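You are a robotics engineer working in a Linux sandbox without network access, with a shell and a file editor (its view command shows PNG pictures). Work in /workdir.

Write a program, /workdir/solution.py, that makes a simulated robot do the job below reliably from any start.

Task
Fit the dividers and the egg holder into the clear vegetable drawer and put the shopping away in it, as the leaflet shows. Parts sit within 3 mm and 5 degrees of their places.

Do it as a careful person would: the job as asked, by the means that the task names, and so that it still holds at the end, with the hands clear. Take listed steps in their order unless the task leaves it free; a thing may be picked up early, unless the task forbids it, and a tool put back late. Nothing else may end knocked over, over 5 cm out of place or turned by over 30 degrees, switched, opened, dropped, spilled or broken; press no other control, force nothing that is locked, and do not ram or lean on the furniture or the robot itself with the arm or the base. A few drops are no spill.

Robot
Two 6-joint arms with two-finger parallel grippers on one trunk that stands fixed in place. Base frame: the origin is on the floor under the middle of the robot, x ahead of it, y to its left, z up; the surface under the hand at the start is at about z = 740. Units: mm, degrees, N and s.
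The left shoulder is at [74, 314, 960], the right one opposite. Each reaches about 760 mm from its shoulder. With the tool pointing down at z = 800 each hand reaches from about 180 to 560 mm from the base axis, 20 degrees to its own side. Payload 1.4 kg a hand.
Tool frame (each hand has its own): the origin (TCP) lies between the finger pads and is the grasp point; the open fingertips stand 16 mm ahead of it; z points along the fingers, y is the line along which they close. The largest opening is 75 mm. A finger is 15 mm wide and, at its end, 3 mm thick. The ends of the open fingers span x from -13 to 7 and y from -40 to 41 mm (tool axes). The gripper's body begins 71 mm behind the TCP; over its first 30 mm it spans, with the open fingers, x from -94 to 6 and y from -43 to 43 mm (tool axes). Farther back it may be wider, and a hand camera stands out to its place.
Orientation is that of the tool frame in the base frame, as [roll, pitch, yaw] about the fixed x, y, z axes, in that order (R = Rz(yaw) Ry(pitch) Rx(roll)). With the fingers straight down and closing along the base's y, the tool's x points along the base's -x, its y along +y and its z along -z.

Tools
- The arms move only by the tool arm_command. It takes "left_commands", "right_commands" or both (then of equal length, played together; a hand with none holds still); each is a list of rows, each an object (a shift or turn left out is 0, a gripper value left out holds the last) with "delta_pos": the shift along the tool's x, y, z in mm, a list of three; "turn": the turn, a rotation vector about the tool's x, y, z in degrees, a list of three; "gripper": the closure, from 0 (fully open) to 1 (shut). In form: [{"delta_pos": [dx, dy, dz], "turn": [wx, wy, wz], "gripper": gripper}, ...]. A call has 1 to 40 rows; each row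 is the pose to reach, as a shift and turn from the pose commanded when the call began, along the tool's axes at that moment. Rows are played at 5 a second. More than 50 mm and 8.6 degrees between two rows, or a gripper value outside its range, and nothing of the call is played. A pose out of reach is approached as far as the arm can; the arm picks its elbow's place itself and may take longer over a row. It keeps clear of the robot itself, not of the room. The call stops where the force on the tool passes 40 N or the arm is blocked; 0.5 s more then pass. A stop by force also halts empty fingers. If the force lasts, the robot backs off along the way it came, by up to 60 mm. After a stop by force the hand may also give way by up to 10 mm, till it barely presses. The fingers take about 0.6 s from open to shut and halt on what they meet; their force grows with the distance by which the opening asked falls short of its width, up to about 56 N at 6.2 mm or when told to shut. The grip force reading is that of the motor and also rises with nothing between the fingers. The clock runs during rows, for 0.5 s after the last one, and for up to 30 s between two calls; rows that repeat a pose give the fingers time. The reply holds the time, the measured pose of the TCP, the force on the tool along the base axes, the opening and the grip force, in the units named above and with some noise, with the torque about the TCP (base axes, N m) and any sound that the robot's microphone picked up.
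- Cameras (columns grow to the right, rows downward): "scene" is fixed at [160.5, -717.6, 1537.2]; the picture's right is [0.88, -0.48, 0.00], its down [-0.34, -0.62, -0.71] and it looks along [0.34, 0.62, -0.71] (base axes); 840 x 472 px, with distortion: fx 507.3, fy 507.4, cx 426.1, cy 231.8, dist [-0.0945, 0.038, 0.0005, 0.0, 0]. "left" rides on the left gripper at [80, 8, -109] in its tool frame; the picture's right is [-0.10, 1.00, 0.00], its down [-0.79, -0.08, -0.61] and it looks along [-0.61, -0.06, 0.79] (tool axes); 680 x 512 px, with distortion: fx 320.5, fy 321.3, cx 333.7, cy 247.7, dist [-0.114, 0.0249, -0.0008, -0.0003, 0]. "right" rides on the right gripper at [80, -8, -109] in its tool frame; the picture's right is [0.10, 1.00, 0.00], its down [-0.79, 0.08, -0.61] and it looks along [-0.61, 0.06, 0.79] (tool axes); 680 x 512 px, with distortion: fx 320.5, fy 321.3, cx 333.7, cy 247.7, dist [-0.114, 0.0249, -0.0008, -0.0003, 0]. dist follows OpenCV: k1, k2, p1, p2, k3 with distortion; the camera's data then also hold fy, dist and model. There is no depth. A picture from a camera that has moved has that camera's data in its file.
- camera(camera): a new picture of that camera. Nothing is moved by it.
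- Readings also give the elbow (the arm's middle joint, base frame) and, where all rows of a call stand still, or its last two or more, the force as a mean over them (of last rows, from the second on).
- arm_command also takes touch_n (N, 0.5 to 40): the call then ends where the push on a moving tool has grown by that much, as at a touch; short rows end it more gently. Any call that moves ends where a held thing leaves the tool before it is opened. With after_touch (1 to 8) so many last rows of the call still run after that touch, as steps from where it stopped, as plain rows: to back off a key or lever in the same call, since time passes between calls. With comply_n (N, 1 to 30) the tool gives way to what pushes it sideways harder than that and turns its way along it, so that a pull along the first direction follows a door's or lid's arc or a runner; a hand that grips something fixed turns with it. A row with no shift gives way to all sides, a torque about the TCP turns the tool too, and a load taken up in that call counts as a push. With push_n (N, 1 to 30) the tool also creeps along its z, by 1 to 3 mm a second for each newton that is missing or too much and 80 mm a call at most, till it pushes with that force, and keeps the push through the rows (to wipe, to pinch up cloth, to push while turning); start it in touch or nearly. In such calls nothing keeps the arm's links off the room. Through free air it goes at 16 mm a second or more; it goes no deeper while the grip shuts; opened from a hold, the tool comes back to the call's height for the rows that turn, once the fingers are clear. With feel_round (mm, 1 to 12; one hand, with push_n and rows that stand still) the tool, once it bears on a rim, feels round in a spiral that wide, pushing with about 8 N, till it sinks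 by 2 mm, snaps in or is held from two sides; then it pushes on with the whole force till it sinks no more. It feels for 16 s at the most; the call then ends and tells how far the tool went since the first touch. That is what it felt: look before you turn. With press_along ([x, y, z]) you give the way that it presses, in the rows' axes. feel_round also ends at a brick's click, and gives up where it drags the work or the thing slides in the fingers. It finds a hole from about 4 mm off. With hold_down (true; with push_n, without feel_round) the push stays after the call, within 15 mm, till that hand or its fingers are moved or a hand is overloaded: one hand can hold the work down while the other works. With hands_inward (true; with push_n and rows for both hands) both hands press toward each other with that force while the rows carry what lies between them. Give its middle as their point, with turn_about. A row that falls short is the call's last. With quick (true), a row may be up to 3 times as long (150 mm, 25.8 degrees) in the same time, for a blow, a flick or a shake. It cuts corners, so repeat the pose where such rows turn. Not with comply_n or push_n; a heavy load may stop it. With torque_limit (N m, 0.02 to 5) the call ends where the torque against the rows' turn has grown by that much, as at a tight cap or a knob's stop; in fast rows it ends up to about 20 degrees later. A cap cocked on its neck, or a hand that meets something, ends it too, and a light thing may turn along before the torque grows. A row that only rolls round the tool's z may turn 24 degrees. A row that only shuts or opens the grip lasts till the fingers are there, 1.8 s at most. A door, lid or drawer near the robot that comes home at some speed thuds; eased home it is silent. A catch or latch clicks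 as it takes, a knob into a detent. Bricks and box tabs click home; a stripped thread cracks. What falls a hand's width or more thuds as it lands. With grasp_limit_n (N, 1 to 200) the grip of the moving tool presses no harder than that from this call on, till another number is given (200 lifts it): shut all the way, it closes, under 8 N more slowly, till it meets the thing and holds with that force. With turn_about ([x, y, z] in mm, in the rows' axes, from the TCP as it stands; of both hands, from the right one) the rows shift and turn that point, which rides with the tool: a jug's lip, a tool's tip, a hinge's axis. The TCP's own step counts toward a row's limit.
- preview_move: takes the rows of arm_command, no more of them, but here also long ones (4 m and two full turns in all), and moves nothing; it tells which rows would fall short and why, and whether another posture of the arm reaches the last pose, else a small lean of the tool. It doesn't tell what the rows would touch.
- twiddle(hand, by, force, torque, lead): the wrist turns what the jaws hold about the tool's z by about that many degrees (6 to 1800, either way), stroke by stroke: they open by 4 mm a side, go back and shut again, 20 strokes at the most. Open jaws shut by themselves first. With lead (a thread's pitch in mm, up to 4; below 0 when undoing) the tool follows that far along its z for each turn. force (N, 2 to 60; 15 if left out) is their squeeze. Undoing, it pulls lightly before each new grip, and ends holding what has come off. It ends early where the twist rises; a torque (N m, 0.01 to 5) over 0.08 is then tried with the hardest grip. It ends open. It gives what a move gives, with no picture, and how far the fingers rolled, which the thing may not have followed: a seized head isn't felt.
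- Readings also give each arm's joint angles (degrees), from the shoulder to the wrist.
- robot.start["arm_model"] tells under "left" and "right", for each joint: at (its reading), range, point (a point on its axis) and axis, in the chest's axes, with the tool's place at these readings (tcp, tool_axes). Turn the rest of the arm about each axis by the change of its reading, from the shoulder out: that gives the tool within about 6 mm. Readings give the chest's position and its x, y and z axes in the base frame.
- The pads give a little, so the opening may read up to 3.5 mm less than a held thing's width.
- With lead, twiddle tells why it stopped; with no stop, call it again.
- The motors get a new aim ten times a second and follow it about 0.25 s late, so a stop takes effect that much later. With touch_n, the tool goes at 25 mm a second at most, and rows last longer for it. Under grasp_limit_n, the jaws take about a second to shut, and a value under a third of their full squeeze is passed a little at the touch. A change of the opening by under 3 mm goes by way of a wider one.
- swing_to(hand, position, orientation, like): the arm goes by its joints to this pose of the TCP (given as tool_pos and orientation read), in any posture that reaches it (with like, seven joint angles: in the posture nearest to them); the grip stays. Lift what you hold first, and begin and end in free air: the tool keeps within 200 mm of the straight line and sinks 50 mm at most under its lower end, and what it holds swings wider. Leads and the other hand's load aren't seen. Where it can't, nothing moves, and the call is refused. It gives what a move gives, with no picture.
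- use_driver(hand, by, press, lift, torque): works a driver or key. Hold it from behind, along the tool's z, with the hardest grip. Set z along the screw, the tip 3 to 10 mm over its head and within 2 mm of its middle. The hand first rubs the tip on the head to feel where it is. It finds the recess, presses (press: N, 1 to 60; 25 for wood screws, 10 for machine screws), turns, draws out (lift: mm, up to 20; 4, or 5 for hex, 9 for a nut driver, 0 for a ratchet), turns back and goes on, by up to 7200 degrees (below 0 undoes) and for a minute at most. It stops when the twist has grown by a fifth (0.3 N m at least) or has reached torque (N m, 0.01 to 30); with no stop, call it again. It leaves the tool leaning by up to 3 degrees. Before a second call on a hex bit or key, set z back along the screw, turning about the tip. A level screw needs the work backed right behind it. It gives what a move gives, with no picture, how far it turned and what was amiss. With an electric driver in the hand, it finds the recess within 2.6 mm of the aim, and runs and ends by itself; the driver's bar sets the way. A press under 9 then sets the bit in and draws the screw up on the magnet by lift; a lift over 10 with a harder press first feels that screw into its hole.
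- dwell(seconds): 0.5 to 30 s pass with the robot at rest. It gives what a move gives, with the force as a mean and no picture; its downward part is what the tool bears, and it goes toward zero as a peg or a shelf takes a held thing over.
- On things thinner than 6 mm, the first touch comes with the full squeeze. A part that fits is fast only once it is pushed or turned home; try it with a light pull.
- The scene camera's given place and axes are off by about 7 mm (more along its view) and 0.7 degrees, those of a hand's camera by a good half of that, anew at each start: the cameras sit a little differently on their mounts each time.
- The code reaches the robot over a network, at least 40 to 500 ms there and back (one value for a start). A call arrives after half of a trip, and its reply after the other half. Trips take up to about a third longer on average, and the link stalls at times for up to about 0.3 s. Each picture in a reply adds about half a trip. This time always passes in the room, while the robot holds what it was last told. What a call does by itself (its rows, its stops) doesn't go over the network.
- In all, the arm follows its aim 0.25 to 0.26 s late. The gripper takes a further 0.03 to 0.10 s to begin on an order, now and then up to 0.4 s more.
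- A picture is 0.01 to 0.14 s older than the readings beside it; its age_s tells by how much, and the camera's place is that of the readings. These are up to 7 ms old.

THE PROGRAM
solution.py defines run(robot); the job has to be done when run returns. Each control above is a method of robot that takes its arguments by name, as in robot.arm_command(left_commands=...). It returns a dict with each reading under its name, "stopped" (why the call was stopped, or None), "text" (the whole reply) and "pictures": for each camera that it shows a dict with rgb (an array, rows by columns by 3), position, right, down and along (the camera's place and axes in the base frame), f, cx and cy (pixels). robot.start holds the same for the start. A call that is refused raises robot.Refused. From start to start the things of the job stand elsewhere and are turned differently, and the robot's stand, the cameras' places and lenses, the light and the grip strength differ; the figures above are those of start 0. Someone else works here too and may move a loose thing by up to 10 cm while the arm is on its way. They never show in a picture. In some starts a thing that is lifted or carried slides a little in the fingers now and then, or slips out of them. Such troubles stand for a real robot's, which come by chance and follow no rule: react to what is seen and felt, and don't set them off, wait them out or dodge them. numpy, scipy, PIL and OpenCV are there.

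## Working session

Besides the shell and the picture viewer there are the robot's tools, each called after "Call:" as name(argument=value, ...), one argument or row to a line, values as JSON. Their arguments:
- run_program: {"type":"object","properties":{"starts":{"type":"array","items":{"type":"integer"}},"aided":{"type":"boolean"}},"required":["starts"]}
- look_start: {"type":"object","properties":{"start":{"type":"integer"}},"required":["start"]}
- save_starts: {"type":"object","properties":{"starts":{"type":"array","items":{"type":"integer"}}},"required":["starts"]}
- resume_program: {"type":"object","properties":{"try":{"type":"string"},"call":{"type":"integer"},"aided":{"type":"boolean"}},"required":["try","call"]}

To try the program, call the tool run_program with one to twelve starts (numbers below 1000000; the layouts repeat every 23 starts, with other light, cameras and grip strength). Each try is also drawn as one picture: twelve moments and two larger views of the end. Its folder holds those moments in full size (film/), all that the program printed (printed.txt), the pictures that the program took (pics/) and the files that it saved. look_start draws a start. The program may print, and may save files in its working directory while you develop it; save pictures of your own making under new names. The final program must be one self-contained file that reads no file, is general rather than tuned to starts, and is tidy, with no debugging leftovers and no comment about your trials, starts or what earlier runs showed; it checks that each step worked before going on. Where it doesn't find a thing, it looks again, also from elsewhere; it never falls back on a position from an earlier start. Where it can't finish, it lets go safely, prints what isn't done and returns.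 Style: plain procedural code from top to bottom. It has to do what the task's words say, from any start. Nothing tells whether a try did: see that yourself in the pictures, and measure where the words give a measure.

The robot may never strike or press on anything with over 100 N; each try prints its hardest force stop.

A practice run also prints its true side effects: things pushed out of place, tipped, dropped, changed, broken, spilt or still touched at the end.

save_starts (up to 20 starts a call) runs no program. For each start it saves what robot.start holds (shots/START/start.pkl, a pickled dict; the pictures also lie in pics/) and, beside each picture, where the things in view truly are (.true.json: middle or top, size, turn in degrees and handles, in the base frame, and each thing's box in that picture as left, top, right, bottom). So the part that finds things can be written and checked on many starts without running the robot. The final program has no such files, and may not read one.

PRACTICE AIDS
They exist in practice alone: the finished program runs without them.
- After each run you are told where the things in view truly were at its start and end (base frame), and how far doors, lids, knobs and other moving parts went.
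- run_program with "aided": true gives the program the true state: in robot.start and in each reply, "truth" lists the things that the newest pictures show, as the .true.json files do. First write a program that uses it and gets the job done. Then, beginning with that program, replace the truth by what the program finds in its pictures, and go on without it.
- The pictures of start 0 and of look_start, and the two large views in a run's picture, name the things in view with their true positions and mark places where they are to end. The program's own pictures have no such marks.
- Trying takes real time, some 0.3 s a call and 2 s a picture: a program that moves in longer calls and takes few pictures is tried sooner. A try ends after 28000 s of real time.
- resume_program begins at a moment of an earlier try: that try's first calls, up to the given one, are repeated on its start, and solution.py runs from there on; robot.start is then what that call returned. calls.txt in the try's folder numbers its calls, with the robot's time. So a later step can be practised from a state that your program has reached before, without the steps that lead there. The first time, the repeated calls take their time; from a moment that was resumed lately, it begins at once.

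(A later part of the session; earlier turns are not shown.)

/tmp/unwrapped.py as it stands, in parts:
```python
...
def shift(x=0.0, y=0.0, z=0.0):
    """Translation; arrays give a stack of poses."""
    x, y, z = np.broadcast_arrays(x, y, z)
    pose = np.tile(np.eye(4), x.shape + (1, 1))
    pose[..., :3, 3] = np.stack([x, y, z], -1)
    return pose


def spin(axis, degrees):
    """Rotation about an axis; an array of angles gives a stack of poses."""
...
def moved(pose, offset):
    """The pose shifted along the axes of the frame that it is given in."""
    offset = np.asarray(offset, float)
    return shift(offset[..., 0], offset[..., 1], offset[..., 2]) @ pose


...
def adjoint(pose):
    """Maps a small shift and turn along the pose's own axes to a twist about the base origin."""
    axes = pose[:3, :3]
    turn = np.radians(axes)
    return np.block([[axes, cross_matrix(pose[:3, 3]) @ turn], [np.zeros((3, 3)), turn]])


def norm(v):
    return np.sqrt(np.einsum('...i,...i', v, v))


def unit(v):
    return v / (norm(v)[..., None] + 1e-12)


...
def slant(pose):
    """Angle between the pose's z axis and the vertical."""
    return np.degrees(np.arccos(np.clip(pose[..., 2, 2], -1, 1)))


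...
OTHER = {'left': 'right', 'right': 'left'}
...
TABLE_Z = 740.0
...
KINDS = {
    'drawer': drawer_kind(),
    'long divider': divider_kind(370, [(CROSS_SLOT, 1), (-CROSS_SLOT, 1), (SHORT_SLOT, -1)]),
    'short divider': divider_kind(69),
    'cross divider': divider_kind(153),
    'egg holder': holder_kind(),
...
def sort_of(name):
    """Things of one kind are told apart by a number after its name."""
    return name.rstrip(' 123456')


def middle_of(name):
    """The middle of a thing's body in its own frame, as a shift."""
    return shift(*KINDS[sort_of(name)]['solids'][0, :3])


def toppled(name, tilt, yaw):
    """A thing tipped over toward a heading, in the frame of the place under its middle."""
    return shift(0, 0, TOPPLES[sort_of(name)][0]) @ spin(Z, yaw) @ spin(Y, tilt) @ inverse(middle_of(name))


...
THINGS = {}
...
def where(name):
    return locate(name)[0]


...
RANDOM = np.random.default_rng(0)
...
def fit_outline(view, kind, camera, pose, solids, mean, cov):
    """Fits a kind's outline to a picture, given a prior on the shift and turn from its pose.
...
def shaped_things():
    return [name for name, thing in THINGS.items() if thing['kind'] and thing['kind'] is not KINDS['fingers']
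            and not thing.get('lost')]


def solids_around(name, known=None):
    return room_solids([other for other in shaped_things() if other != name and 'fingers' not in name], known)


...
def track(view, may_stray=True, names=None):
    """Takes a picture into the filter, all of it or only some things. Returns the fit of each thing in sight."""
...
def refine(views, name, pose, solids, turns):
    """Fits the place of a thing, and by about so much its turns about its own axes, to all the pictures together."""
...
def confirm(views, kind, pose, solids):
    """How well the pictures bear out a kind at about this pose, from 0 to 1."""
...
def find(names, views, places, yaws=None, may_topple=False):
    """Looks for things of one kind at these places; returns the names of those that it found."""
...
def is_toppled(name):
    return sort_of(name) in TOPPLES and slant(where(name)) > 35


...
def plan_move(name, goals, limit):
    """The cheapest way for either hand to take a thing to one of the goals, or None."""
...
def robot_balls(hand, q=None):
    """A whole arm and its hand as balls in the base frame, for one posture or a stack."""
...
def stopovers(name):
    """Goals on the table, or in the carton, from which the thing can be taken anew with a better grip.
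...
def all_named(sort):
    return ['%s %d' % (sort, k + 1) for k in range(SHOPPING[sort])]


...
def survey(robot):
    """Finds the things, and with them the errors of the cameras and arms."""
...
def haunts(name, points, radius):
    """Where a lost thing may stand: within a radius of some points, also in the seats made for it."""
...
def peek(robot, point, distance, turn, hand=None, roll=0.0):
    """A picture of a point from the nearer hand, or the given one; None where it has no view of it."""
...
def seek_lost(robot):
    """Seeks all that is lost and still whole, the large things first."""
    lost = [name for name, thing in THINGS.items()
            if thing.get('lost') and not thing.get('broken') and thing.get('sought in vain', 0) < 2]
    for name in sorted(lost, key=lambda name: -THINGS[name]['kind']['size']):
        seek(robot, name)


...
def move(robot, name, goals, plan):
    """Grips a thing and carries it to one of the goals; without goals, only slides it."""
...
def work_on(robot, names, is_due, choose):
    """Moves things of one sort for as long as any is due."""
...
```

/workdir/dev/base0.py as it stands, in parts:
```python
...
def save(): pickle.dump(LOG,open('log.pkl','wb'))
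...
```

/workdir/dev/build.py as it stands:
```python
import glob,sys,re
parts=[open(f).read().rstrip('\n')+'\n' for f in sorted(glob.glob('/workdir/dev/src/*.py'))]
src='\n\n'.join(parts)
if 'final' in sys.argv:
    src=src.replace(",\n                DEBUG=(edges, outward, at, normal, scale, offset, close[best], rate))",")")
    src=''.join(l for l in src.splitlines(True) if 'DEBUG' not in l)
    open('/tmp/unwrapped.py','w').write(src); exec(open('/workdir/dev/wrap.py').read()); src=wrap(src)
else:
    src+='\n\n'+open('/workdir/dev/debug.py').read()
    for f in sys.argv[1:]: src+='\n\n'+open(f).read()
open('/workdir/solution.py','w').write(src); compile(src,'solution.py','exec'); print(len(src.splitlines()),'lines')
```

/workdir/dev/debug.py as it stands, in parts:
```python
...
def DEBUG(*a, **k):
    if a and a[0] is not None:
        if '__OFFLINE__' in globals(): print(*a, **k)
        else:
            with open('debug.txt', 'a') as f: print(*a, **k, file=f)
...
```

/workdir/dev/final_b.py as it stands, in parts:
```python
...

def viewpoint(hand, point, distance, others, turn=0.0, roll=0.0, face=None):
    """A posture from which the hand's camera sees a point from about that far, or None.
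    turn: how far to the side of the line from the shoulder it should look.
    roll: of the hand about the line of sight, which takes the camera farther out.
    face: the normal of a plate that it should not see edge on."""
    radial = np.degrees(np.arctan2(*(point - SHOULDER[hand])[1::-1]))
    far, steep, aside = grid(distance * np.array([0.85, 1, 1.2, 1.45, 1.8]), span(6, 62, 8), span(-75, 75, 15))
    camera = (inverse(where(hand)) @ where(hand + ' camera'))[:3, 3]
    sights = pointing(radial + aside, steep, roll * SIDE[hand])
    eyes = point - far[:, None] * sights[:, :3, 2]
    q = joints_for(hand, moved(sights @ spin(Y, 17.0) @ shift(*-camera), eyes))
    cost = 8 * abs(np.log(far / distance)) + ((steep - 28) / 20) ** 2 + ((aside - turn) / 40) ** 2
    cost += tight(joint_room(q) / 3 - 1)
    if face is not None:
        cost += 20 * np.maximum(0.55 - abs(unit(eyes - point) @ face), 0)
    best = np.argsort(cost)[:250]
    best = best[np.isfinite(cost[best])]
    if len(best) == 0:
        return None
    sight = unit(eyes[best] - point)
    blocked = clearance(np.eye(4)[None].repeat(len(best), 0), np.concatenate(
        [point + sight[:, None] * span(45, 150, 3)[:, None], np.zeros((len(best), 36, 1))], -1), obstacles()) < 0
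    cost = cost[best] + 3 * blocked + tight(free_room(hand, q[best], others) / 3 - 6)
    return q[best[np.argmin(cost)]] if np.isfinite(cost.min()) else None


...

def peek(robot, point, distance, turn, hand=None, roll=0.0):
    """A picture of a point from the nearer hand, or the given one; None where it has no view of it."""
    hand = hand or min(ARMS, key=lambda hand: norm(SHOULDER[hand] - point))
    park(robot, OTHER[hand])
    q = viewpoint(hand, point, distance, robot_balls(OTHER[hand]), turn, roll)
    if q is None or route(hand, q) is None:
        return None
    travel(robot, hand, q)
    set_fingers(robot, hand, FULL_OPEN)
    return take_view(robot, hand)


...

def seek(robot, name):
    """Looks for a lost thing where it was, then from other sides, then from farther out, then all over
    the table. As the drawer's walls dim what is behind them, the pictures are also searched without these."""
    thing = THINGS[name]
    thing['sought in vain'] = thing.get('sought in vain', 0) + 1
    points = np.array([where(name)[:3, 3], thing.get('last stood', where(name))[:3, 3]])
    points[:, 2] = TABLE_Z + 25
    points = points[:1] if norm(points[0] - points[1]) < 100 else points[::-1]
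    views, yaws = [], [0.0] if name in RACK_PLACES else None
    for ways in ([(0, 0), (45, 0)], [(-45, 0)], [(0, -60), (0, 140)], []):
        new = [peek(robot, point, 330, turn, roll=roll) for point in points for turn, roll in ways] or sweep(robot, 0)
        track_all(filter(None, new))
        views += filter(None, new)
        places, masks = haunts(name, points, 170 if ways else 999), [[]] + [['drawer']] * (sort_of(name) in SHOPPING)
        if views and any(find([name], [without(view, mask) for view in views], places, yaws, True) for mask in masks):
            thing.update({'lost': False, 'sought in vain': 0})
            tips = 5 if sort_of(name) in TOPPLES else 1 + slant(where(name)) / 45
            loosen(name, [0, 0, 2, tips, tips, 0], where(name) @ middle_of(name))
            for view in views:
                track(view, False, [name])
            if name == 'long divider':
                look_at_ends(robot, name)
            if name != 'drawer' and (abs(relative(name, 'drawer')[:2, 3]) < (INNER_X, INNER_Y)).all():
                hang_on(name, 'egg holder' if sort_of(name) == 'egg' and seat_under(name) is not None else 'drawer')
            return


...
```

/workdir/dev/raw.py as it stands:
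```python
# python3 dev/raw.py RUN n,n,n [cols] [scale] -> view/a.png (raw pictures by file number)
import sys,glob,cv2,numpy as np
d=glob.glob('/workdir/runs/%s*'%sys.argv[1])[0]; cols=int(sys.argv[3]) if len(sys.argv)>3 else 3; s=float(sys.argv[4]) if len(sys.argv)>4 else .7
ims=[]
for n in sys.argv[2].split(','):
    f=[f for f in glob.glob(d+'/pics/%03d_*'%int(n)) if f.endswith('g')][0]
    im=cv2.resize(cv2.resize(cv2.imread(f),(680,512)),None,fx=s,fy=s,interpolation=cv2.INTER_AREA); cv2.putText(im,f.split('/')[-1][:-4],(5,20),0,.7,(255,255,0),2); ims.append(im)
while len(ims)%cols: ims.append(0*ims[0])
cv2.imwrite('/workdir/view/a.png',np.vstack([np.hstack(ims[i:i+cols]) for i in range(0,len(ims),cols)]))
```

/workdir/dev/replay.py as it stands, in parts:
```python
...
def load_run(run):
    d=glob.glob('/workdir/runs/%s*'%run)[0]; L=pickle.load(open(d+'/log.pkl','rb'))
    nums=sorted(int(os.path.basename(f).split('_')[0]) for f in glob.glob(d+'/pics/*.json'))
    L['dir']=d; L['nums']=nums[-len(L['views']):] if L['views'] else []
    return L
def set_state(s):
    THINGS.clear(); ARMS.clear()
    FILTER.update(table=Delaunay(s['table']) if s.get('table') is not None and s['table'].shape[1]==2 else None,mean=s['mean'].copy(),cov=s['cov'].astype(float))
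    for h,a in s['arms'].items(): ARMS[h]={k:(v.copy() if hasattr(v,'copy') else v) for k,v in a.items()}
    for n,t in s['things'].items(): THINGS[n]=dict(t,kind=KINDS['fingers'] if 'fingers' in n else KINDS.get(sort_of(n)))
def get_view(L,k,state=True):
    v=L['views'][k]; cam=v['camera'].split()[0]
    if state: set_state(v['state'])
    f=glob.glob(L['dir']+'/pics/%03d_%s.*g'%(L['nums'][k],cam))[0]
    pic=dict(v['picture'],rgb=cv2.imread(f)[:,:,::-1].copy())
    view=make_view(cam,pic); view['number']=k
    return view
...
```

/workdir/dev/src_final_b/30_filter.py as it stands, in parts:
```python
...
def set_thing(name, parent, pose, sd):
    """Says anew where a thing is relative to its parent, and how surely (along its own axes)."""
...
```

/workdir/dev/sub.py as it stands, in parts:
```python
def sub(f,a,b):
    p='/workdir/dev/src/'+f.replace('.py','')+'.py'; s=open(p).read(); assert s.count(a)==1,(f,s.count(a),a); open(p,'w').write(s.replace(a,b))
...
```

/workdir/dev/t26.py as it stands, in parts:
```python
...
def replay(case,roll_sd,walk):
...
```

```bash
cd /workdir && grep -n -i "stop\|left the" runs/033_start214/calls.txt | head; ls runs/033_start214/pics | grep -v json | sed 's/.png//' | awk -F_ '$1>290 && $1<560' | sed 's/_left/l/; s/_right/r/' | tr '\n' ' '; grep -l "egg.*t[6-9][0-9])" runs/02[3-9]*/debug.txt | head -30; grep -h "found egg" runs/0[23]*/debug.txt | awk '$(NF-5)>0' | wc -l; grep "found egg" runs/0[23]*/debug.txt | grep -E "tilt ([3-9][0-9]|1[0-9][0-9])" | cut -c1-120
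```

```text
292l 296l 299l 307l 309l 311l 316l 321l 323l 332l 334l 336l 340l 345l 348l 356l 358l 362l 368l 370l 378l 380l 384l 389l 391l 404l 407l 412l 414l 423l 425l 434l 437l 440l 442l 452l 454l 457l 461l 463l 467l 475r 477r 487r 489r 491r 494r 499r 504r 506r 518r 521r 525r 531r 533r 545r 548r 552r 556r 558r runs/023_start70/debug.txt
runs/023_start71/debug.txt
runs/023_start77/debug.txt
runs/023_start91/debug.txt
runs/025_start104/debug.txt
runs/026_start107/debug.txt
runs/029_start139/debug.txt
runs/029_start140/debug.txt
runs/029_start144/debug.txt
66
runs/023_start77/debug.txt:  found egg 3 [471.48 555.82 747.21] tilt 63 was [465. 535. 765.]
runs/023_start77/debug.txt:  found egg 3 [486.14 508.43 742.49] tilt 56 was [482.42 524.7  765.  ]
runs/023_start77/debug.txt:  found egg 3 [486.18 514.15 733.06] tilt 44 was [486.13 508.44 765.  ]
runs/023_start91/debug.txt:  found egg 5 [681.34 456.75 762.29] tilt 97 was [593.7  495.77 765.  ]
runs/029_start144/debug.txt:  found egg 3 [464.26 136.11 764.34] tilt 93 was [467.61 123.23 765.  ]
runs/032_start208/debug.txt:  found egg 2 [ 627.04 -150.11  760.42] tilt 83 was [643.26 -35.37 765.  ]
runs/032_start208/debug.txt:  found egg 2 [ 631.12 -147.49  749.98] tilt 69 was [ 626.56 -150.18  765.  ]
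runs/032_start208/debug.txt:  found egg 2 [ 631.76 -146.98  756.87] tilt 85 was [ 631.01 -147.5   765.  ]
runs/032_start208/debug.txt:  found egg 2 [ 631.54 -146.85  758.69] tilt 87 was [ 631.78 -146.99  765.  ]
```

```bash
cd /workdir && python3 dev/raw.py 033_start214 389,391,404,407,412,414,423,425,434,437,440,442,452,454,457,461 4 0.62
```

```text
(no output)
```

View /workdir/view/a.png

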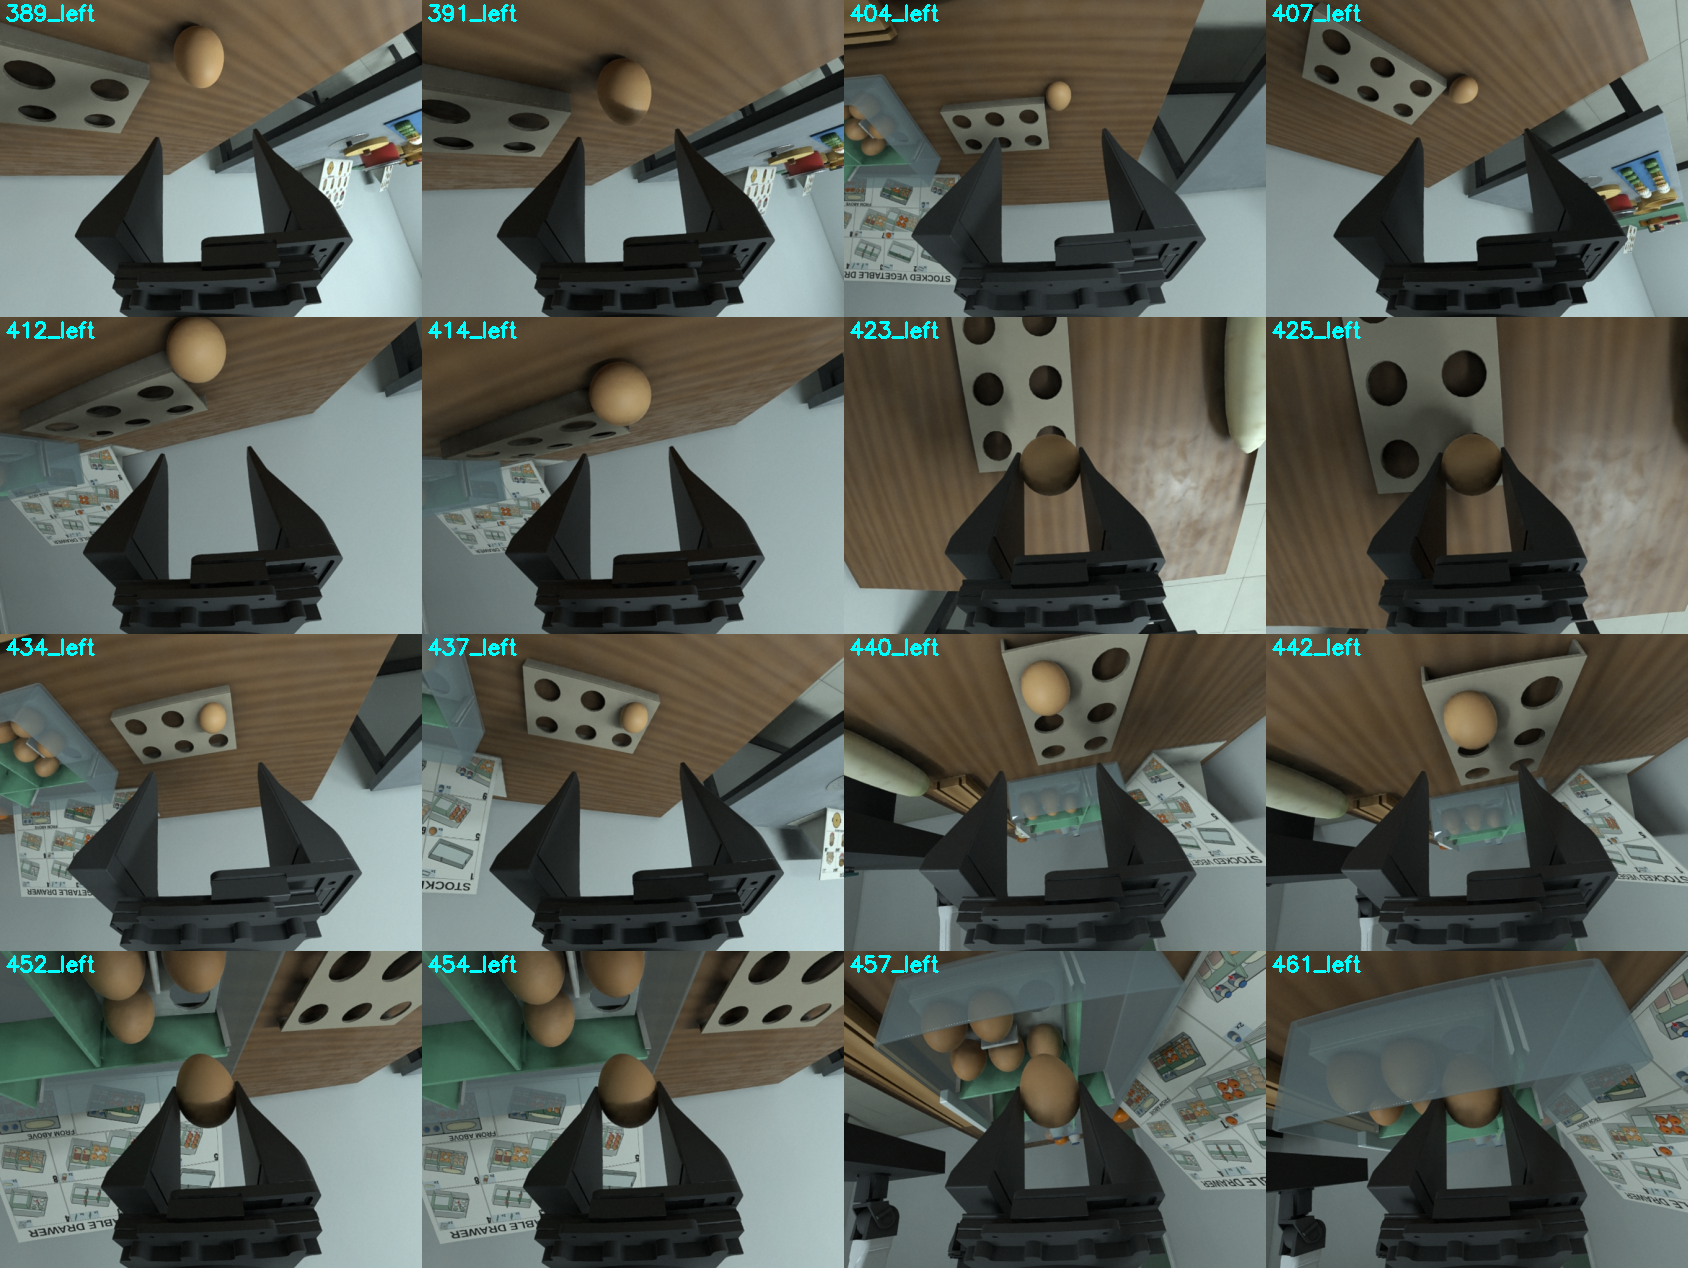

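```bash
cd /workdir && cat > dev/t42.py <<'EOF'
exec(open('/workdir/dev/replay.py').read().split("if __name__")[0])
FLIP=shift(0,0,27)@spin(X,180.)@shift(0,0,-27)
rows=[]
for run in sys.argv[1].split(','):
    L=load_run(run)
    for k in range(16,len(L['views'])):
        set_state(L['views'][k]['state']); cam=np.array(L['views'][k]['picture']['position'])
        eggs=[n for n in shaped_things() if sort_of(n)=='egg' and THINGS[n]['parent'] is None and 150<norm(where(n)[:3,3]-cam)<340]
        if not eggs or L['views'][k]['camera'][0]!='l': continue
        view=get_view(L,k); fits=track(view)
        for n in eggs:
            if n not in fits or fits[n]['count']<20: continue
            s=solids_around(n); poses=[refine([view],n,p,s,(9,9,0)) for p in (where(n),where(n)@FLIP)]
            sc=[confirm([view],KINDS['egg'],p,s) for p in poses]
            d=(where(n)@middle_of(n))[:3,3]-view['pose'][:3,3]
            rows.append((norm(d),np.degrees(np.arccos(abs(unit(d)@where(n)[:3,2]))),*sc,fits[n]['count'],slant(where(n))))
            if slant(where(n))>35: print('LYING',run,k,np.round(rows[-1],2))
    del L
R=np.array(rows); R=R[R[:,5]<35]; np.save('/workdir/dev/t42.npy',R)
for d0,d1 in ((150,230),(230,340)):
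  for a0,a1 in ((0,40),(40,50),(50,60),(60,70),(70,90)):
    r=R[(R[:,0]>d0)&(R[:,0]<=d1)&(R[:,1]>a0)&(R[:,1]<=a1)]
    if len(r): e=r[:,2]-r[:,3]; print(d0,a0,len(r),'diff pct 0,10,50,90',np.percentile(e,[0,10,50,90]).round(3),'score %.2f'%np.median(r[:,2]))
EOF
time python3 dev/t42.py 029_start144,023_start91,029_start138,029_start149,026_start108,023_start77 2>&1 | grep -v "^  " | cut -c1-150
```

```text
LYING 029_start144 88 [226.84  84.49   0.51   0.33  39.    92.05]
LYING 029_start144 89 [193.1   82.64   0.27   0.33  41.    91.44]
LYING 023_start91 76 [290.36  73.47   0.39   0.29  39.    95.  ]
LYING 023_start91 77 [269.04  72.11   0.36   0.16  40.    95.36]
LYING 023_start91 88 [261.04  71.04   0.52   0.33  42.    95.48]
LYING 023_start91 89 [230.86  69.35   0.5    0.38  46.    96.32]
LYING 023_start91 106 [171.87  39.58   0.55   0.47  36.    96.18]
LYING 023_start91 107 [156.79  29.26   0.48   0.45  42.    97.1 ]
LYING 023_start77 261 [162.64   7.56   0.04   0.15  23.    60.34]
LYING 023_start77 262 [149.62  12.44   0.22   0.17  36.    60.34]
LYING 023_start77 298 [166.58   8.23   0.16   0.17  27.    55.86]
LYING 023_start77 299 [150.34  13.66   0.03   0.14  36.    55.86]
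LYING 023_start77 319 [188.73  14.09   0.21   0.2   36.    44.  ]
LYING 023_start77 320 [167.93  18.66   0.04   0.15  38.    44.  ]
150 0 70 diff pct 0,10,50,90 [-0.17 -0.12  0.02  0.19] score 0.53
150 40 54 diff pct 0,10,50,90 [-0.25 -0.21  0.17  0.29] score 0.48
150 50 15 diff pct 0,10,50,90 [0.2  0.21 0.23 0.3 ] score 0.57
150 60 8 diff pct 0,10,50,90 [0.   0.12 0.18 0.23] score 0.52
230 0 22 diff pct 0,10,50,90 [0.   0.01 0.14 0.29] score 0.55
230 40 20 diff pct 0,10,50,90 [0.   0.18 0.32 0.42] score 0.55
230 50 32 diff pct 0,10,50,90 [-0.41  0.16  0.37  0.47] score 0.55
230 60 12 diff pct 0,10,50,90 [0.12 0.22 0.29 0.41] score 0.48
230 70 1 diff pct 0,10,50,90 [0.21 0.21 0.21 0.21] score 0.22
real	0m44.371s
user	0m49.934s
sys	0m0.801s
```

```bash
cd /workdir && python3 - <<'EOF'
s=open('/workdir/dev/t42.py').read()
s=s.replace("""s=solids_around(n); poses=[refine([view],n,p,s,(9,9,0)) for p in (where(n),where(n)@FLIP)]
            sc=[confirm([view],KINDS['egg'],p,s) for p in poses]""","""s=solids_around(n); sp=adjoint(middle_of(n))*(3,3,3,8,8,0)
            sc=[max(f['support'] if f else 0 for f in [fit_outline(view,KINDS['egg'],view['pose'],p,s,np.zeros(6),sp@sp.T) for _ in range(3)]) for p in (where(n),where(n)@FLIP)]""")
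open('/workdir/dev/t42.py','w').write(s)
EOF
time python3 dev/t42.py 029_start144,023_start91,029_start138,029_start149,026_start108,023_start77,029_start140,026_start107 2>&1 | grep -v "^  " | cut -c1-150
```

```text
LYING 029_start144 88 [226.84  84.49   0.65   0.4   39.    92.05]
LYING 029_start144 89 [193.11  82.56   0.62   0.43  41.    91.36]
LYING 023_start91 76 [290.36  73.47   0.52   0.35  39.    95.  ]
LYING 023_start91 77 [269.04  72.11   0.42   0.34  40.    95.36]
LYING 023_start91 88 [261.04  71.04   0.62   0.36  42.    95.48]
LYING 023_start91 89 [230.86  69.35   0.63   0.37  46.    96.32]
LYING 023_start91 106 [171.88  39.58   0.68   0.6   36.    96.18]
LYING 023_start91 107 [156.79  29.26   0.59   0.54  42.    97.1 ]
LYING 023_start77 261 [162.64   7.56   0.27   0.3   23.    60.34]
LYING 023_start77 262 [149.62  12.44   0.35   0.38  36.    60.34]
LYING 023_start77 298 [166.58   8.23   0.2    0.23  27.    55.86]
LYING 023_start77 299 [150.34  13.66   0.23   0.23  36.    55.86]
LYING 023_start77 319 [188.73  14.09   0.26   0.31  36.    44.  ]
LYING 023_start77 320 [167.93  18.66   0.28   0.29  38.    44.  ]
150 0 93 diff pct 0,10,50,90 [-0.09 -0.03  0.07  0.21] score 0.73
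150 40 69 diff pct 0,10,50,90 [-0.11 -0.06  0.22  0.31] score 0.71
150 50 25 diff pct 0,10,50,90 [0.08 0.21 0.28 0.34] score 0.69
150 60 11 diff pct 0,10,50,90 [0.11 0.18 0.25 0.28] score 0.62
230 0 31 diff pct 0,10,50,90 [0.01 0.04 0.13 0.17] score 0.73
230 40 34 diff pct 0,10,50,90 [0.07 0.08 0.18 0.3 ] score 0.71
230 50 38 diff pct 0,10,50,90 [0.07 0.12 0.26 0.37] score 0.73
230 60 16 diff pct 0,10,50,90 [0.05 0.15 0.3  0.34] score 0.71
230 70 1 diff pct 0,10,50,90 [0.22 0.22 0.22 0.22] score 0.68
real	0m57.704s
user	1m5.791s
sys	0m1.097s
```

```bash
cd /workdir && grep -n "def set_thing" -A16 dev/src/30_filter.py; grep -n "def spread_of" -A14 dev/src/30_filter.py; python3 - <<'EOF'
exec(open('/workdir/dev/sub.py').read())
sub('50_plan','turn=0.0, roll=0.0, face=None):','turn=0.0, roll=0.0, face=None, axis=None):')
sub('50_plan','''    face: the normal of a plate that it should not see edge on."""''','''    face: the normal of a plate that it should not see edge on. axis: of a thing that it should not see end on."""''')
sub('50_plan','''        cost += 20 * np.maximum(0.55 - abs(unit(eyes - point) @ face), 0)
''','''        cost += 20 * np.maximum(0.55 - abs(unit(eyes - point) @ face), 0)
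    if axis is not None:
        cost += 30 * np.maximum(abs(unit(eyes - point) @ axis) - 0.4, 0)
''')
sub('70_survey','def peek(robot, point, distance, turn, hand=None, roll=0.0):','def peek(robot, point, distance, turn, hand=None, **wishes):')
sub('70_survey','robot_balls(OTHER[hand]), turn, roll)','robot_balls(OTHER[hand]), turn, **wishes)')
sub('70_survey','''def seek(robot, name):''','''def tell_ends(robot, name, views):
    """Only a view from its side tells an egg's pointed end from the blunt one. Returns that view, if any."""
    middle = (where(name) @ middle_of(name))[:3, 3]
    view = peek(robot, middle, 250, 0, axis=where(name)[:3, 2])
    if view is None:
        return []
    track(view)
    find([name], views + [view], haunts(name, middle[None], 20), None, True)
    solids, spread = solids_around(name), adjoint(middle_of(name)) * (3, 3, 3, 8, 8, 0)
    poses = [where(name), where(name) @ shift(0, 0, 54) @ spin(X, 180.0)]
    fits = [fit_outline(view, KINDS['egg'], view['pose'], pose, solids, np.zeros(6), spread @ spread.T) for pose in poses]
    from_side = abs(unit(middle - view['pose'][:3, 3]) @ poses[0][:3, 2]) < 0.66
    DEBUG('  ends of', name, [fit and round(fit['support'], 2) for fit in fits], 'cos %.2f' % (unit(middle - view['pose'][:3, 3]) @ poses[0][:3, 2]), 'tilt %.0f' % slant(poses[0]), 'view', view.get('number'))
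    if from_side and all(fits) and fits[1]['support'] > fits[0]['support'] + 0.04:
        set_thing(name, None, refine(views + [view], name, poses[1], solids, (9, 9, 0)), [5, 5, 0.3, 0, 0, 0])
    return [view]


def seek(robot, name):''')
sub('70_survey','''            thing.update({'lost': False, 'sought in vain': 0})
''','''            thing['has toppled'] = thing.get('has toppled') or is_toppled(name)
            if sort_of(name) == 'egg' and thing['has toppled']:
                views += tell_ends(robot, name, views)
            thing.update({'lost': False, 'sought in vain': 0})
''')
EOF
cat > dev/x_lay.py <<'EOF'
def x_truth(robot, name):
    r = robot.camera(camera='scene'); p = (where(name) @ middle_of(name))[:3, 3]
    eggs = [t for t in r['truth'] if t['name'] == 'brown egg']
    t = min(eggs, key=lambda t: norm(np.array(t['centre']) - p))
    msg = ('TRUTH', name, t['centre'], 'tilt', t['tilt'], 'est', p.round(), 'tilt %.0f' % slant(where(name)), 'axis', where(name)[:3, 2])
    DEBUG(*msg)
    return t['tilt']

def do_job(robot):
    survey(robot)
    for k, name in enumerate(sorted(all_named('egg'), key=distance_of)[:3]):
        try:
            THINGS[name]['moves'] = 0
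            spots = stopovers(name)['rests']; spots = spots[spots[:, 2, 3] == TABLE_Z][:12]
            yaws = np.arange(0, 360, 15.0)
            rests = (spots[:, None] @ toppled(name, 90.0, yaws)).reshape(-1, 4, 4)
            goals = dict(parent=None, rests=rests, releases=moved(rests, 2 * Z), costs=RANDOM.uniform(0, 4, len(rests)))
            plan = plan_move(name, goals, 45)
            if not plan: print('cannot lay', name); continue
            move(robot, name, goals, plan)
            seek_lost(robot); x_truth(robot, name)
            if k == 0:
                set_thing(name, None, where(name) @ shift(0, 0, 54) @ spin(X, 180.0), [2, 2, 1, 3, 3, 0]); DEBUG('FLIPPED ON PURPOSE')
        except (Setback, robot.Refused) as s:
            print('setback', s); DEBUG('SETBACK', s)
        work_on(robot, [name], is_toppled, choose_nearer)
        print(name, 'true tilt', x_truth(robot, name), 'moves', THINGS[name]['moves'])
EOF
python3 dev/build.py dev/x_lay.py
```

```text
34:def set_thing(name, parent, pose, sd):
35-    """Says anew where a thing is relative to its parent, and how surely (along its own axes)."""
36-    if name not in THINGS:
37-        THINGS[name] = dict(kind=KINDS.get(sort_of(name)), slot=add_state(np.zeros(6)), moves=0)
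38-    thing = THINGS[name]
39-    thing.update(parent=parent, base=pose)
40-    FILTER['mean'][thing['slot']] = 0
41-    FILTER['cov'][thing['slot']] = 0
42-    FILTER['cov'][:, thing['slot']] = 0
43-    loosen(name, sd)
44-
45-
46-def spread_of(name, sd, frame=None):
47-    """Shifts and turns along a thing's own axes that equal the given ones along those of a frame."""
48-    spread = np.diag(np.array(sd, float))
49-    return spread if frame is None else np.linalg.solve(adjoint(where(name)), adjoint(frame) @ spread)
50-
46:def spread_of(name, sd, frame=None):
47-    """Shifts and turns along a thing's own axes that equal the given ones along those of a frame."""
48-    spread = np.diag(np.array(sd, float))
49-    return spread if frame is None else np.linalg.solve(adjoint(where(name)), adjoint(frame) @ spread)
50-
51-
52-def loosen(name, sd, frame=None):
53-    """The thing may have moved by about so much, along its own axes or those of a frame."""
54-    slot, spread = THINGS[name]['slot'], spread_of(name, sd, frame)
55-    FILTER['cov'][slot, slot] += spread @ spread.T
56-
57-
58-def reading_error(hand, q):
59-    """How far the joints stand from their readings, and the torque that makes them sag."""
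60-    errors = FILTER['mean'][ARMS[hand]['slot']]
2621 lines
```

Call:
run_program(
  starts=[218,219,237,232],
  aided=true,
)

```text
start 218: the program ran to its end; ended at 434 s after 264 calls; force stops 0; side effects: none; picture: runs/034_start218/film.png
truly, at the start (base frame, mm): vegetable drawer middle [473.0, -62.0, 782.0], turned -89.0 degrees; long divider middle [310.0, -47.0, 780.0], turned -90.0 degrees; cross divider middle [269.0, 88.0, 780.0], turned -90.0 degrees; cross divider middle [268.0, -182.0, 780.0], turned -90.0 degrees; short divider middle [268.0, -47.0, 780.0], turned -90.0 degrees; egg holder middle [381.0, 297.0, 765.0], turned -5.0 degrees; brown egg middle [642.0, 162.0, 768.0], turned -100.0 degrees; brown egg middle [492.0, 294.0, 779.0], turned -91.0 degrees; brown egg middle [636.0, 419.0, 768.0], turned -104.0 degrees; brown egg middle [650.0, 255.0, 768.0], turned -76.0 degrees; brown egg middle [505.0, 442.0, 768.0], turned -19.0 degrees; brown egg middle [654.0, 341.0, 768.0], turned -99.0 degrees; mandarin middle [632.0, -494.0, 760.0], turned -177.0 degrees; mandarin middle [700.0, -357.0, 760.0], turned 49.0 degrees; mandarin middle [553.0, -567.0, 760.0], turned -75.0 degrees; mandarin middle [557.0, -337.0, 760.0], turned 46.0 degrees
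truly, at the end (base frame, mm): vegetable drawer middle [473.0, -62.0, 782.0], turned -89.0 degrees; long divider middle [310.0, -47.0, 780.0], turned -90.0 degrees; cross divider middle [269.0, 88.0, 780.0], turned -90.0 degrees; cross divider middle [268.0, -182.0, 780.0], turned -90.0 degrees; short divider middle [268.0, -47.0, 780.0], turned -90.0 degrees; egg holder middle [381.0, 297.0, 765.0], turned -5.0 degrees; brown egg middle [642.0, 162.0, 768.0], turned -100.0 degrees; brown egg middle [493.0, 293.0, 778.0], turned -82.0 degrees; brown egg middle [495.0, 358.0, 778.0], turned -133.0 degrees; brown egg middle [650.0, 255.0, 768.0], turned -76.0 degrees; brown egg middle [493.0, 227.0, 779.0], turned 0.0 degrees; brown egg middle [654.0, 341.0, 768.0], turned -99.0 degrees; mandarin middle [632.0, -494.0, 760.0], turned -177.0 degrees; mandarin middle [700.0, -357.0, 760.0], turned 49.0 degrees; mandarin middle [553.0, -567.0, 760.0], turned -75.0 degrees; mandarin middle [557.0, -337.0, 760.0], turned 46.0 degrees
setback with the egg: the egg 1 is not where it was
egg 1 true tilt 2 moves 2
egg 6 true tilt 9 moves 1
egg 5 true tilt 9 moves 1
not done: long divider, short divider, cross divider 1, cross divider 2, egg holder, egg 1, egg 2, egg 3, egg 4, egg 5, egg 6, mandarin 1, mandarin 2, mandarin 3, mandarin 4, rice cake 1, rice cake 2, radish 1, bottle 1, bottle 2
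cpu 63 s, 274 MB, calls 189, views 67

start 219: the program ran to its end; ended at 463 s after 276 calls; force stops 0; side effects: none; picture: runs/034_start219/film.png
truly, at the start (base frame, mm): vegetable drawer middle [468.0, -49.0, 782.0], turned -90.0 degrees; long divider middle [291.0, -78.0, 780.0], turned -93.0 degrees; cross divider middle [257.0, 59.0, 780.0], turned -93.0 degrees; cross divider middle [242.0, -211.0, 780.0], turned -93.0 degrees; short divider middle [249.0, -76.0, 780.0], turned -93.0 degrees; egg holder middle [372.0, 259.0, 765.0], turned -19.0 degrees; brown egg middle [499.0, 211.0, 779.0], turned -88.0 degrees; brown egg middle [640.0, 378.0, 768.0], turned 95.0 degrees; brown egg middle [412.0, 427.0, 768.0], turned -120.0 degrees; brown egg middle [650.0, 315.0, 768.0], turned -88.0 degrees; brown egg middle [596.0, 443.0, 768.0], turned -7.0 degrees; brown egg middle [530.0, 443.0, 768.0], turned 83.0 degrees; mandarin middle [568.0, -341.0, 760.0], turned 156.0 degrees; mandarin middle [278.0, -551.0, 760.0], turned 154.0 degrees; mandarin middle [712.0, -355.0, 760.0], turned -43.0 degrees; mandarin middle [369.0, -584.0, 760.0], turned 161.0 degrees
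truly, at the end (base frame, mm): vegetable drawer middle [468.0, -49.0, 782.0], turned -90.0 degrees; long divider middle [291.0, -78.0, 780.0], turned -93.0 degrees; cross divider middle [257.0, 59.0, 780.0], turned -93.0 degrees; cross divider middle [242.0, -211.0, 780.0], turned -93.0 degrees; egg holder middle [357.0, 285.0, 765.0], turned -18.0 degrees; brown egg middle [498.0, 276.0, 778.0], turned -68.0 degrees; brown egg middle [640.0, 378.0, 768.0], turned 95.0 degrees; brown egg middle [493.0, 341.0, 778.0], turned -106.0 degrees; brown egg middle [650.0, 315.0, 768.0], turned -88.0 degrees; brown egg middle [596.0, 443.0, 768.0], turned -7.0 degrees; brown egg middle [499.0, 209.0, 778.0], turned 84.0 degrees; mandarin middle [568.0, -341.0, 760.0], turned 156.0 degrees; mandarin middle [278.0, -551.0, 760.0], turned 154.0 degrees; mandarin middle [712.0, -355.0, 760.0], turned -43.0 degrees; mandarin middle [369.0, -584.0, 760.0], turned 161.0 degrees; small rice cake pack middle [429.0, -311.0, 758.0], turned -81.0 degrees
egg 4 true tilt 7 moves 3
again: there is no room to put the egg 1 down
again: there is no room to put the egg 1 down
setback there is no room to put the egg 1 down
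egg 1 true tilt 16 moves 0
egg 2 true tilt 4 moves 1
not done: long divider, short divider, cross divider 1, cross divider 2, egg holder, egg 1, egg 2, egg 3, egg 4, egg 5, egg 6, mandarin 1, mandarin 2, mandarin 3, mandarin 4, rice cake 1, rice cake 2, radish 1, bottle 1, bottle 2
cpu 68 s, 268 MB, calls 200, views 69

start 237: the program ran to its end; ended at 533 s after 329 calls; force stops 0; side effects: none; picture: runs/034_start237/film.png
truly, at the start (base frame, mm): vegetable drawer middle [504.0, -177.0, 782.0], turned -92.0 degrees; long divider middle [323.0, -132.0, 780.0], turned -92.0 degrees; cross divider middle [286.0, 4.0, 780.0], turned -92.0 degrees; cross divider middle [276.0, -266.0, 780.0], turned -92.0 degrees; short divider middle [281.0, -131.0, 780.0], turned -92.0 degrees; egg holder middle [381.0, 191.0, 765.0], turned 5.0 degrees; brown egg middle [502.0, 124.0, 779.0], turned -90.0 degrees; brown egg middle [502.0, 190.0, 779.0], turned -90.0 degrees; brown egg middle [551.0, 355.0, 768.0], turned 151.0 degrees; brown egg middle [568.0, 124.0, 779.0], turned -90.0 degrees; brown egg middle [636.0, 171.0, 768.0], turned -167.0 degrees; brown egg middle [425.0, 314.0, 768.0], turned 175.0 degrees; mandarin middle [478.0, -561.0, 760.0], turned -10.0 degrees; mandarin middle [704.0, -494.0, 760.0], turned -70.0 degrees; mandarin middle [275.0, -639.0, 760.0], turned 53.0 degrees; mandarin middle [500.0, -676.0, 760.0], turned -179.0 degrees
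truly, at the end (base frame, mm): vegetable drawer middle [506.0, -177.0, 782.0], turned -92.0 degrees; long divider middle [323.0, -132.0, 780.0], turned -92.0 degrees; cross divider middle [286.0, 4.0, 780.0], turned -92.0 degrees; cross divider middle [276.0, -266.0, 780.0], turned -92.0 degrees; short divider middle [281.0, -131.0, 780.0], turned -92.0 degrees; egg holder middle [381.0, 191.0, 765.0], turned 5.0 degrees; brown egg middle [501.0, 189.0, 778.0], turned -71.0 degrees; brown egg middle [505.0, 253.0, 778.0], turned -144.0 degrees; brown egg middle [551.0, 355.0, 768.0], turned 151.0 degrees; brown egg middle [569.0, 122.0, 779.0], turned -90.0 degrees; brown egg middle [636.0, 171.0, 768.0], turned -167.0 degrees; brown egg middle [413.0, -659.0, 768.0], turned -76.0 degrees; mandarin middle [478.0, -561.0, 760.0], turned -10.0 degrees; mandarin middle [704.0, -494.0, 760.0], turned -70.0 degrees; mandarin middle [275.0, -639.0, 760.0], turned 53.0 degrees; mandarin middle [500.0, -676.0, 760.0], turned -179.0 degrees
egg 4 true tilt 0 moves 3
egg 3 true tilt 16 moves 1
egg 1 true tilt 23 moves 1
not done: long divider, short divider, cross divider 1, cross divider 2, egg holder, egg 1, egg 2, egg 3, egg 4, egg 5, egg 6, mandarin 1, mandarin 2, mandarin 3, mandarin 4, rice cake 1, rice cake 2, radish 1, bottle 1, bottle 2
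cpu 73 s, 284 MB, calls 236, views 85

start 232: the program ran to its end; ended at 658 s after 358 calls; force stops 0; side effects: none; picture: runs/034_start232/film.png
truly, at the start (base frame, mm): vegetable drawer middle [522.0, -77.0, 782.0], turned -92.0 degrees; long divider middle [355.0, -100.0, 780.0], turned -90.0 degrees; cross divider middle [313.0, 35.0, 780.0], turned -90.0 degrees; cross divider middle [313.0, -235.0, 780.0], turned -90.0 degrees; short divider middle [313.0, -100.0, 780.0], turned -90.0 degrees; egg holder middle [425.0, 209.0, 765.0], turned -1.0 degrees; brown egg middle [552.0, 174.0, 779.0], turned -90.0 degrees; brown egg middle [400.0, 363.0, 768.0], turned 54.0 degrees; brown egg middle [585.0, 399.0, 768.0], turned -164.0 degrees; brown egg middle [695.0, 201.0, 768.0], turned 64.0 degrees; brown egg middle [694.0, 109.0, 768.0], turned 80.0 degrees; brown egg middle [508.0, 380.0, 768.0], turned 82.0 degrees; mandarin middle [738.0, -346.0, 760.0], turned -151.0 degrees; mandarin middle [733.0, -466.0, 760.0], turned 142.0 degrees; mandarin middle [500.0, -388.0, 760.0], turned 89.0 degrees; mandarin middle [575.0, -404.0, 760.0], turned -94.0 degrees
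truly, at the end (base frame, mm): vegetable drawer middle [522.0, -77.0, 782.0], turned -92.0 degrees; long divider middle [355.0, -100.0, 780.0], turned -90.0 degrees; cross divider middle [313.0, 35.0, 780.0], turned -90.0 degrees; cross divider middle [313.0, -235.0, 780.0], turned -90.0 degrees; short divider middle [313.0, -100.0, 780.0], turned -90.0 degrees; egg holder middle [425.0, 209.0, 765.0], turned -1.0 degrees; brown egg middle [553.0, 240.0, 778.0], turned -75.0 degrees; brown egg middle [555.0, 306.0, 778.0], turned 133.0 degrees; brown egg middle [585.0, 399.0, 768.0], turned -164.0 degrees; brown egg middle [695.0, 201.0, 768.0], turned 64.0 degrees; brown egg middle [694.0, 109.0, 768.0], turned 80.0 degrees; brown egg middle [456.0, 361.0, 768.0], turned 86.0 degrees; mandarin middle [738.0, -346.0, 760.0], turned -151.0 degrees; mandarin middle [733.0, -466.0, 760.0], turned 142.0 degrees; mandarin middle [500.0, -388.0, 760.0], turned 89.0 degrees; mandarin middle [575.0, -404.0, 760.0], turned -94.0 degrees
setback with the egg: the egg 6 is not where it was
egg 6 true tilt 8 moves 2
setback with the egg: the egg 4 is not where it was
setback with the egg: the egg 4 is not where it was
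egg 4 true tilt 0 moves 4
egg 1 true tilt 8 moves 2
not done: long divider, short divider, cross divider 1, cross divider 2, egg holder, egg 1, egg 2, egg 3, egg 4, egg 5, egg 6, mandarin 1, mandarin 2, mandarin 3, mandarin 4, rice cake 1, rice cake 2, radish 1, bottle 1, bottle 2
cpu 81 s, 300 MB, calls 258, views 92
```

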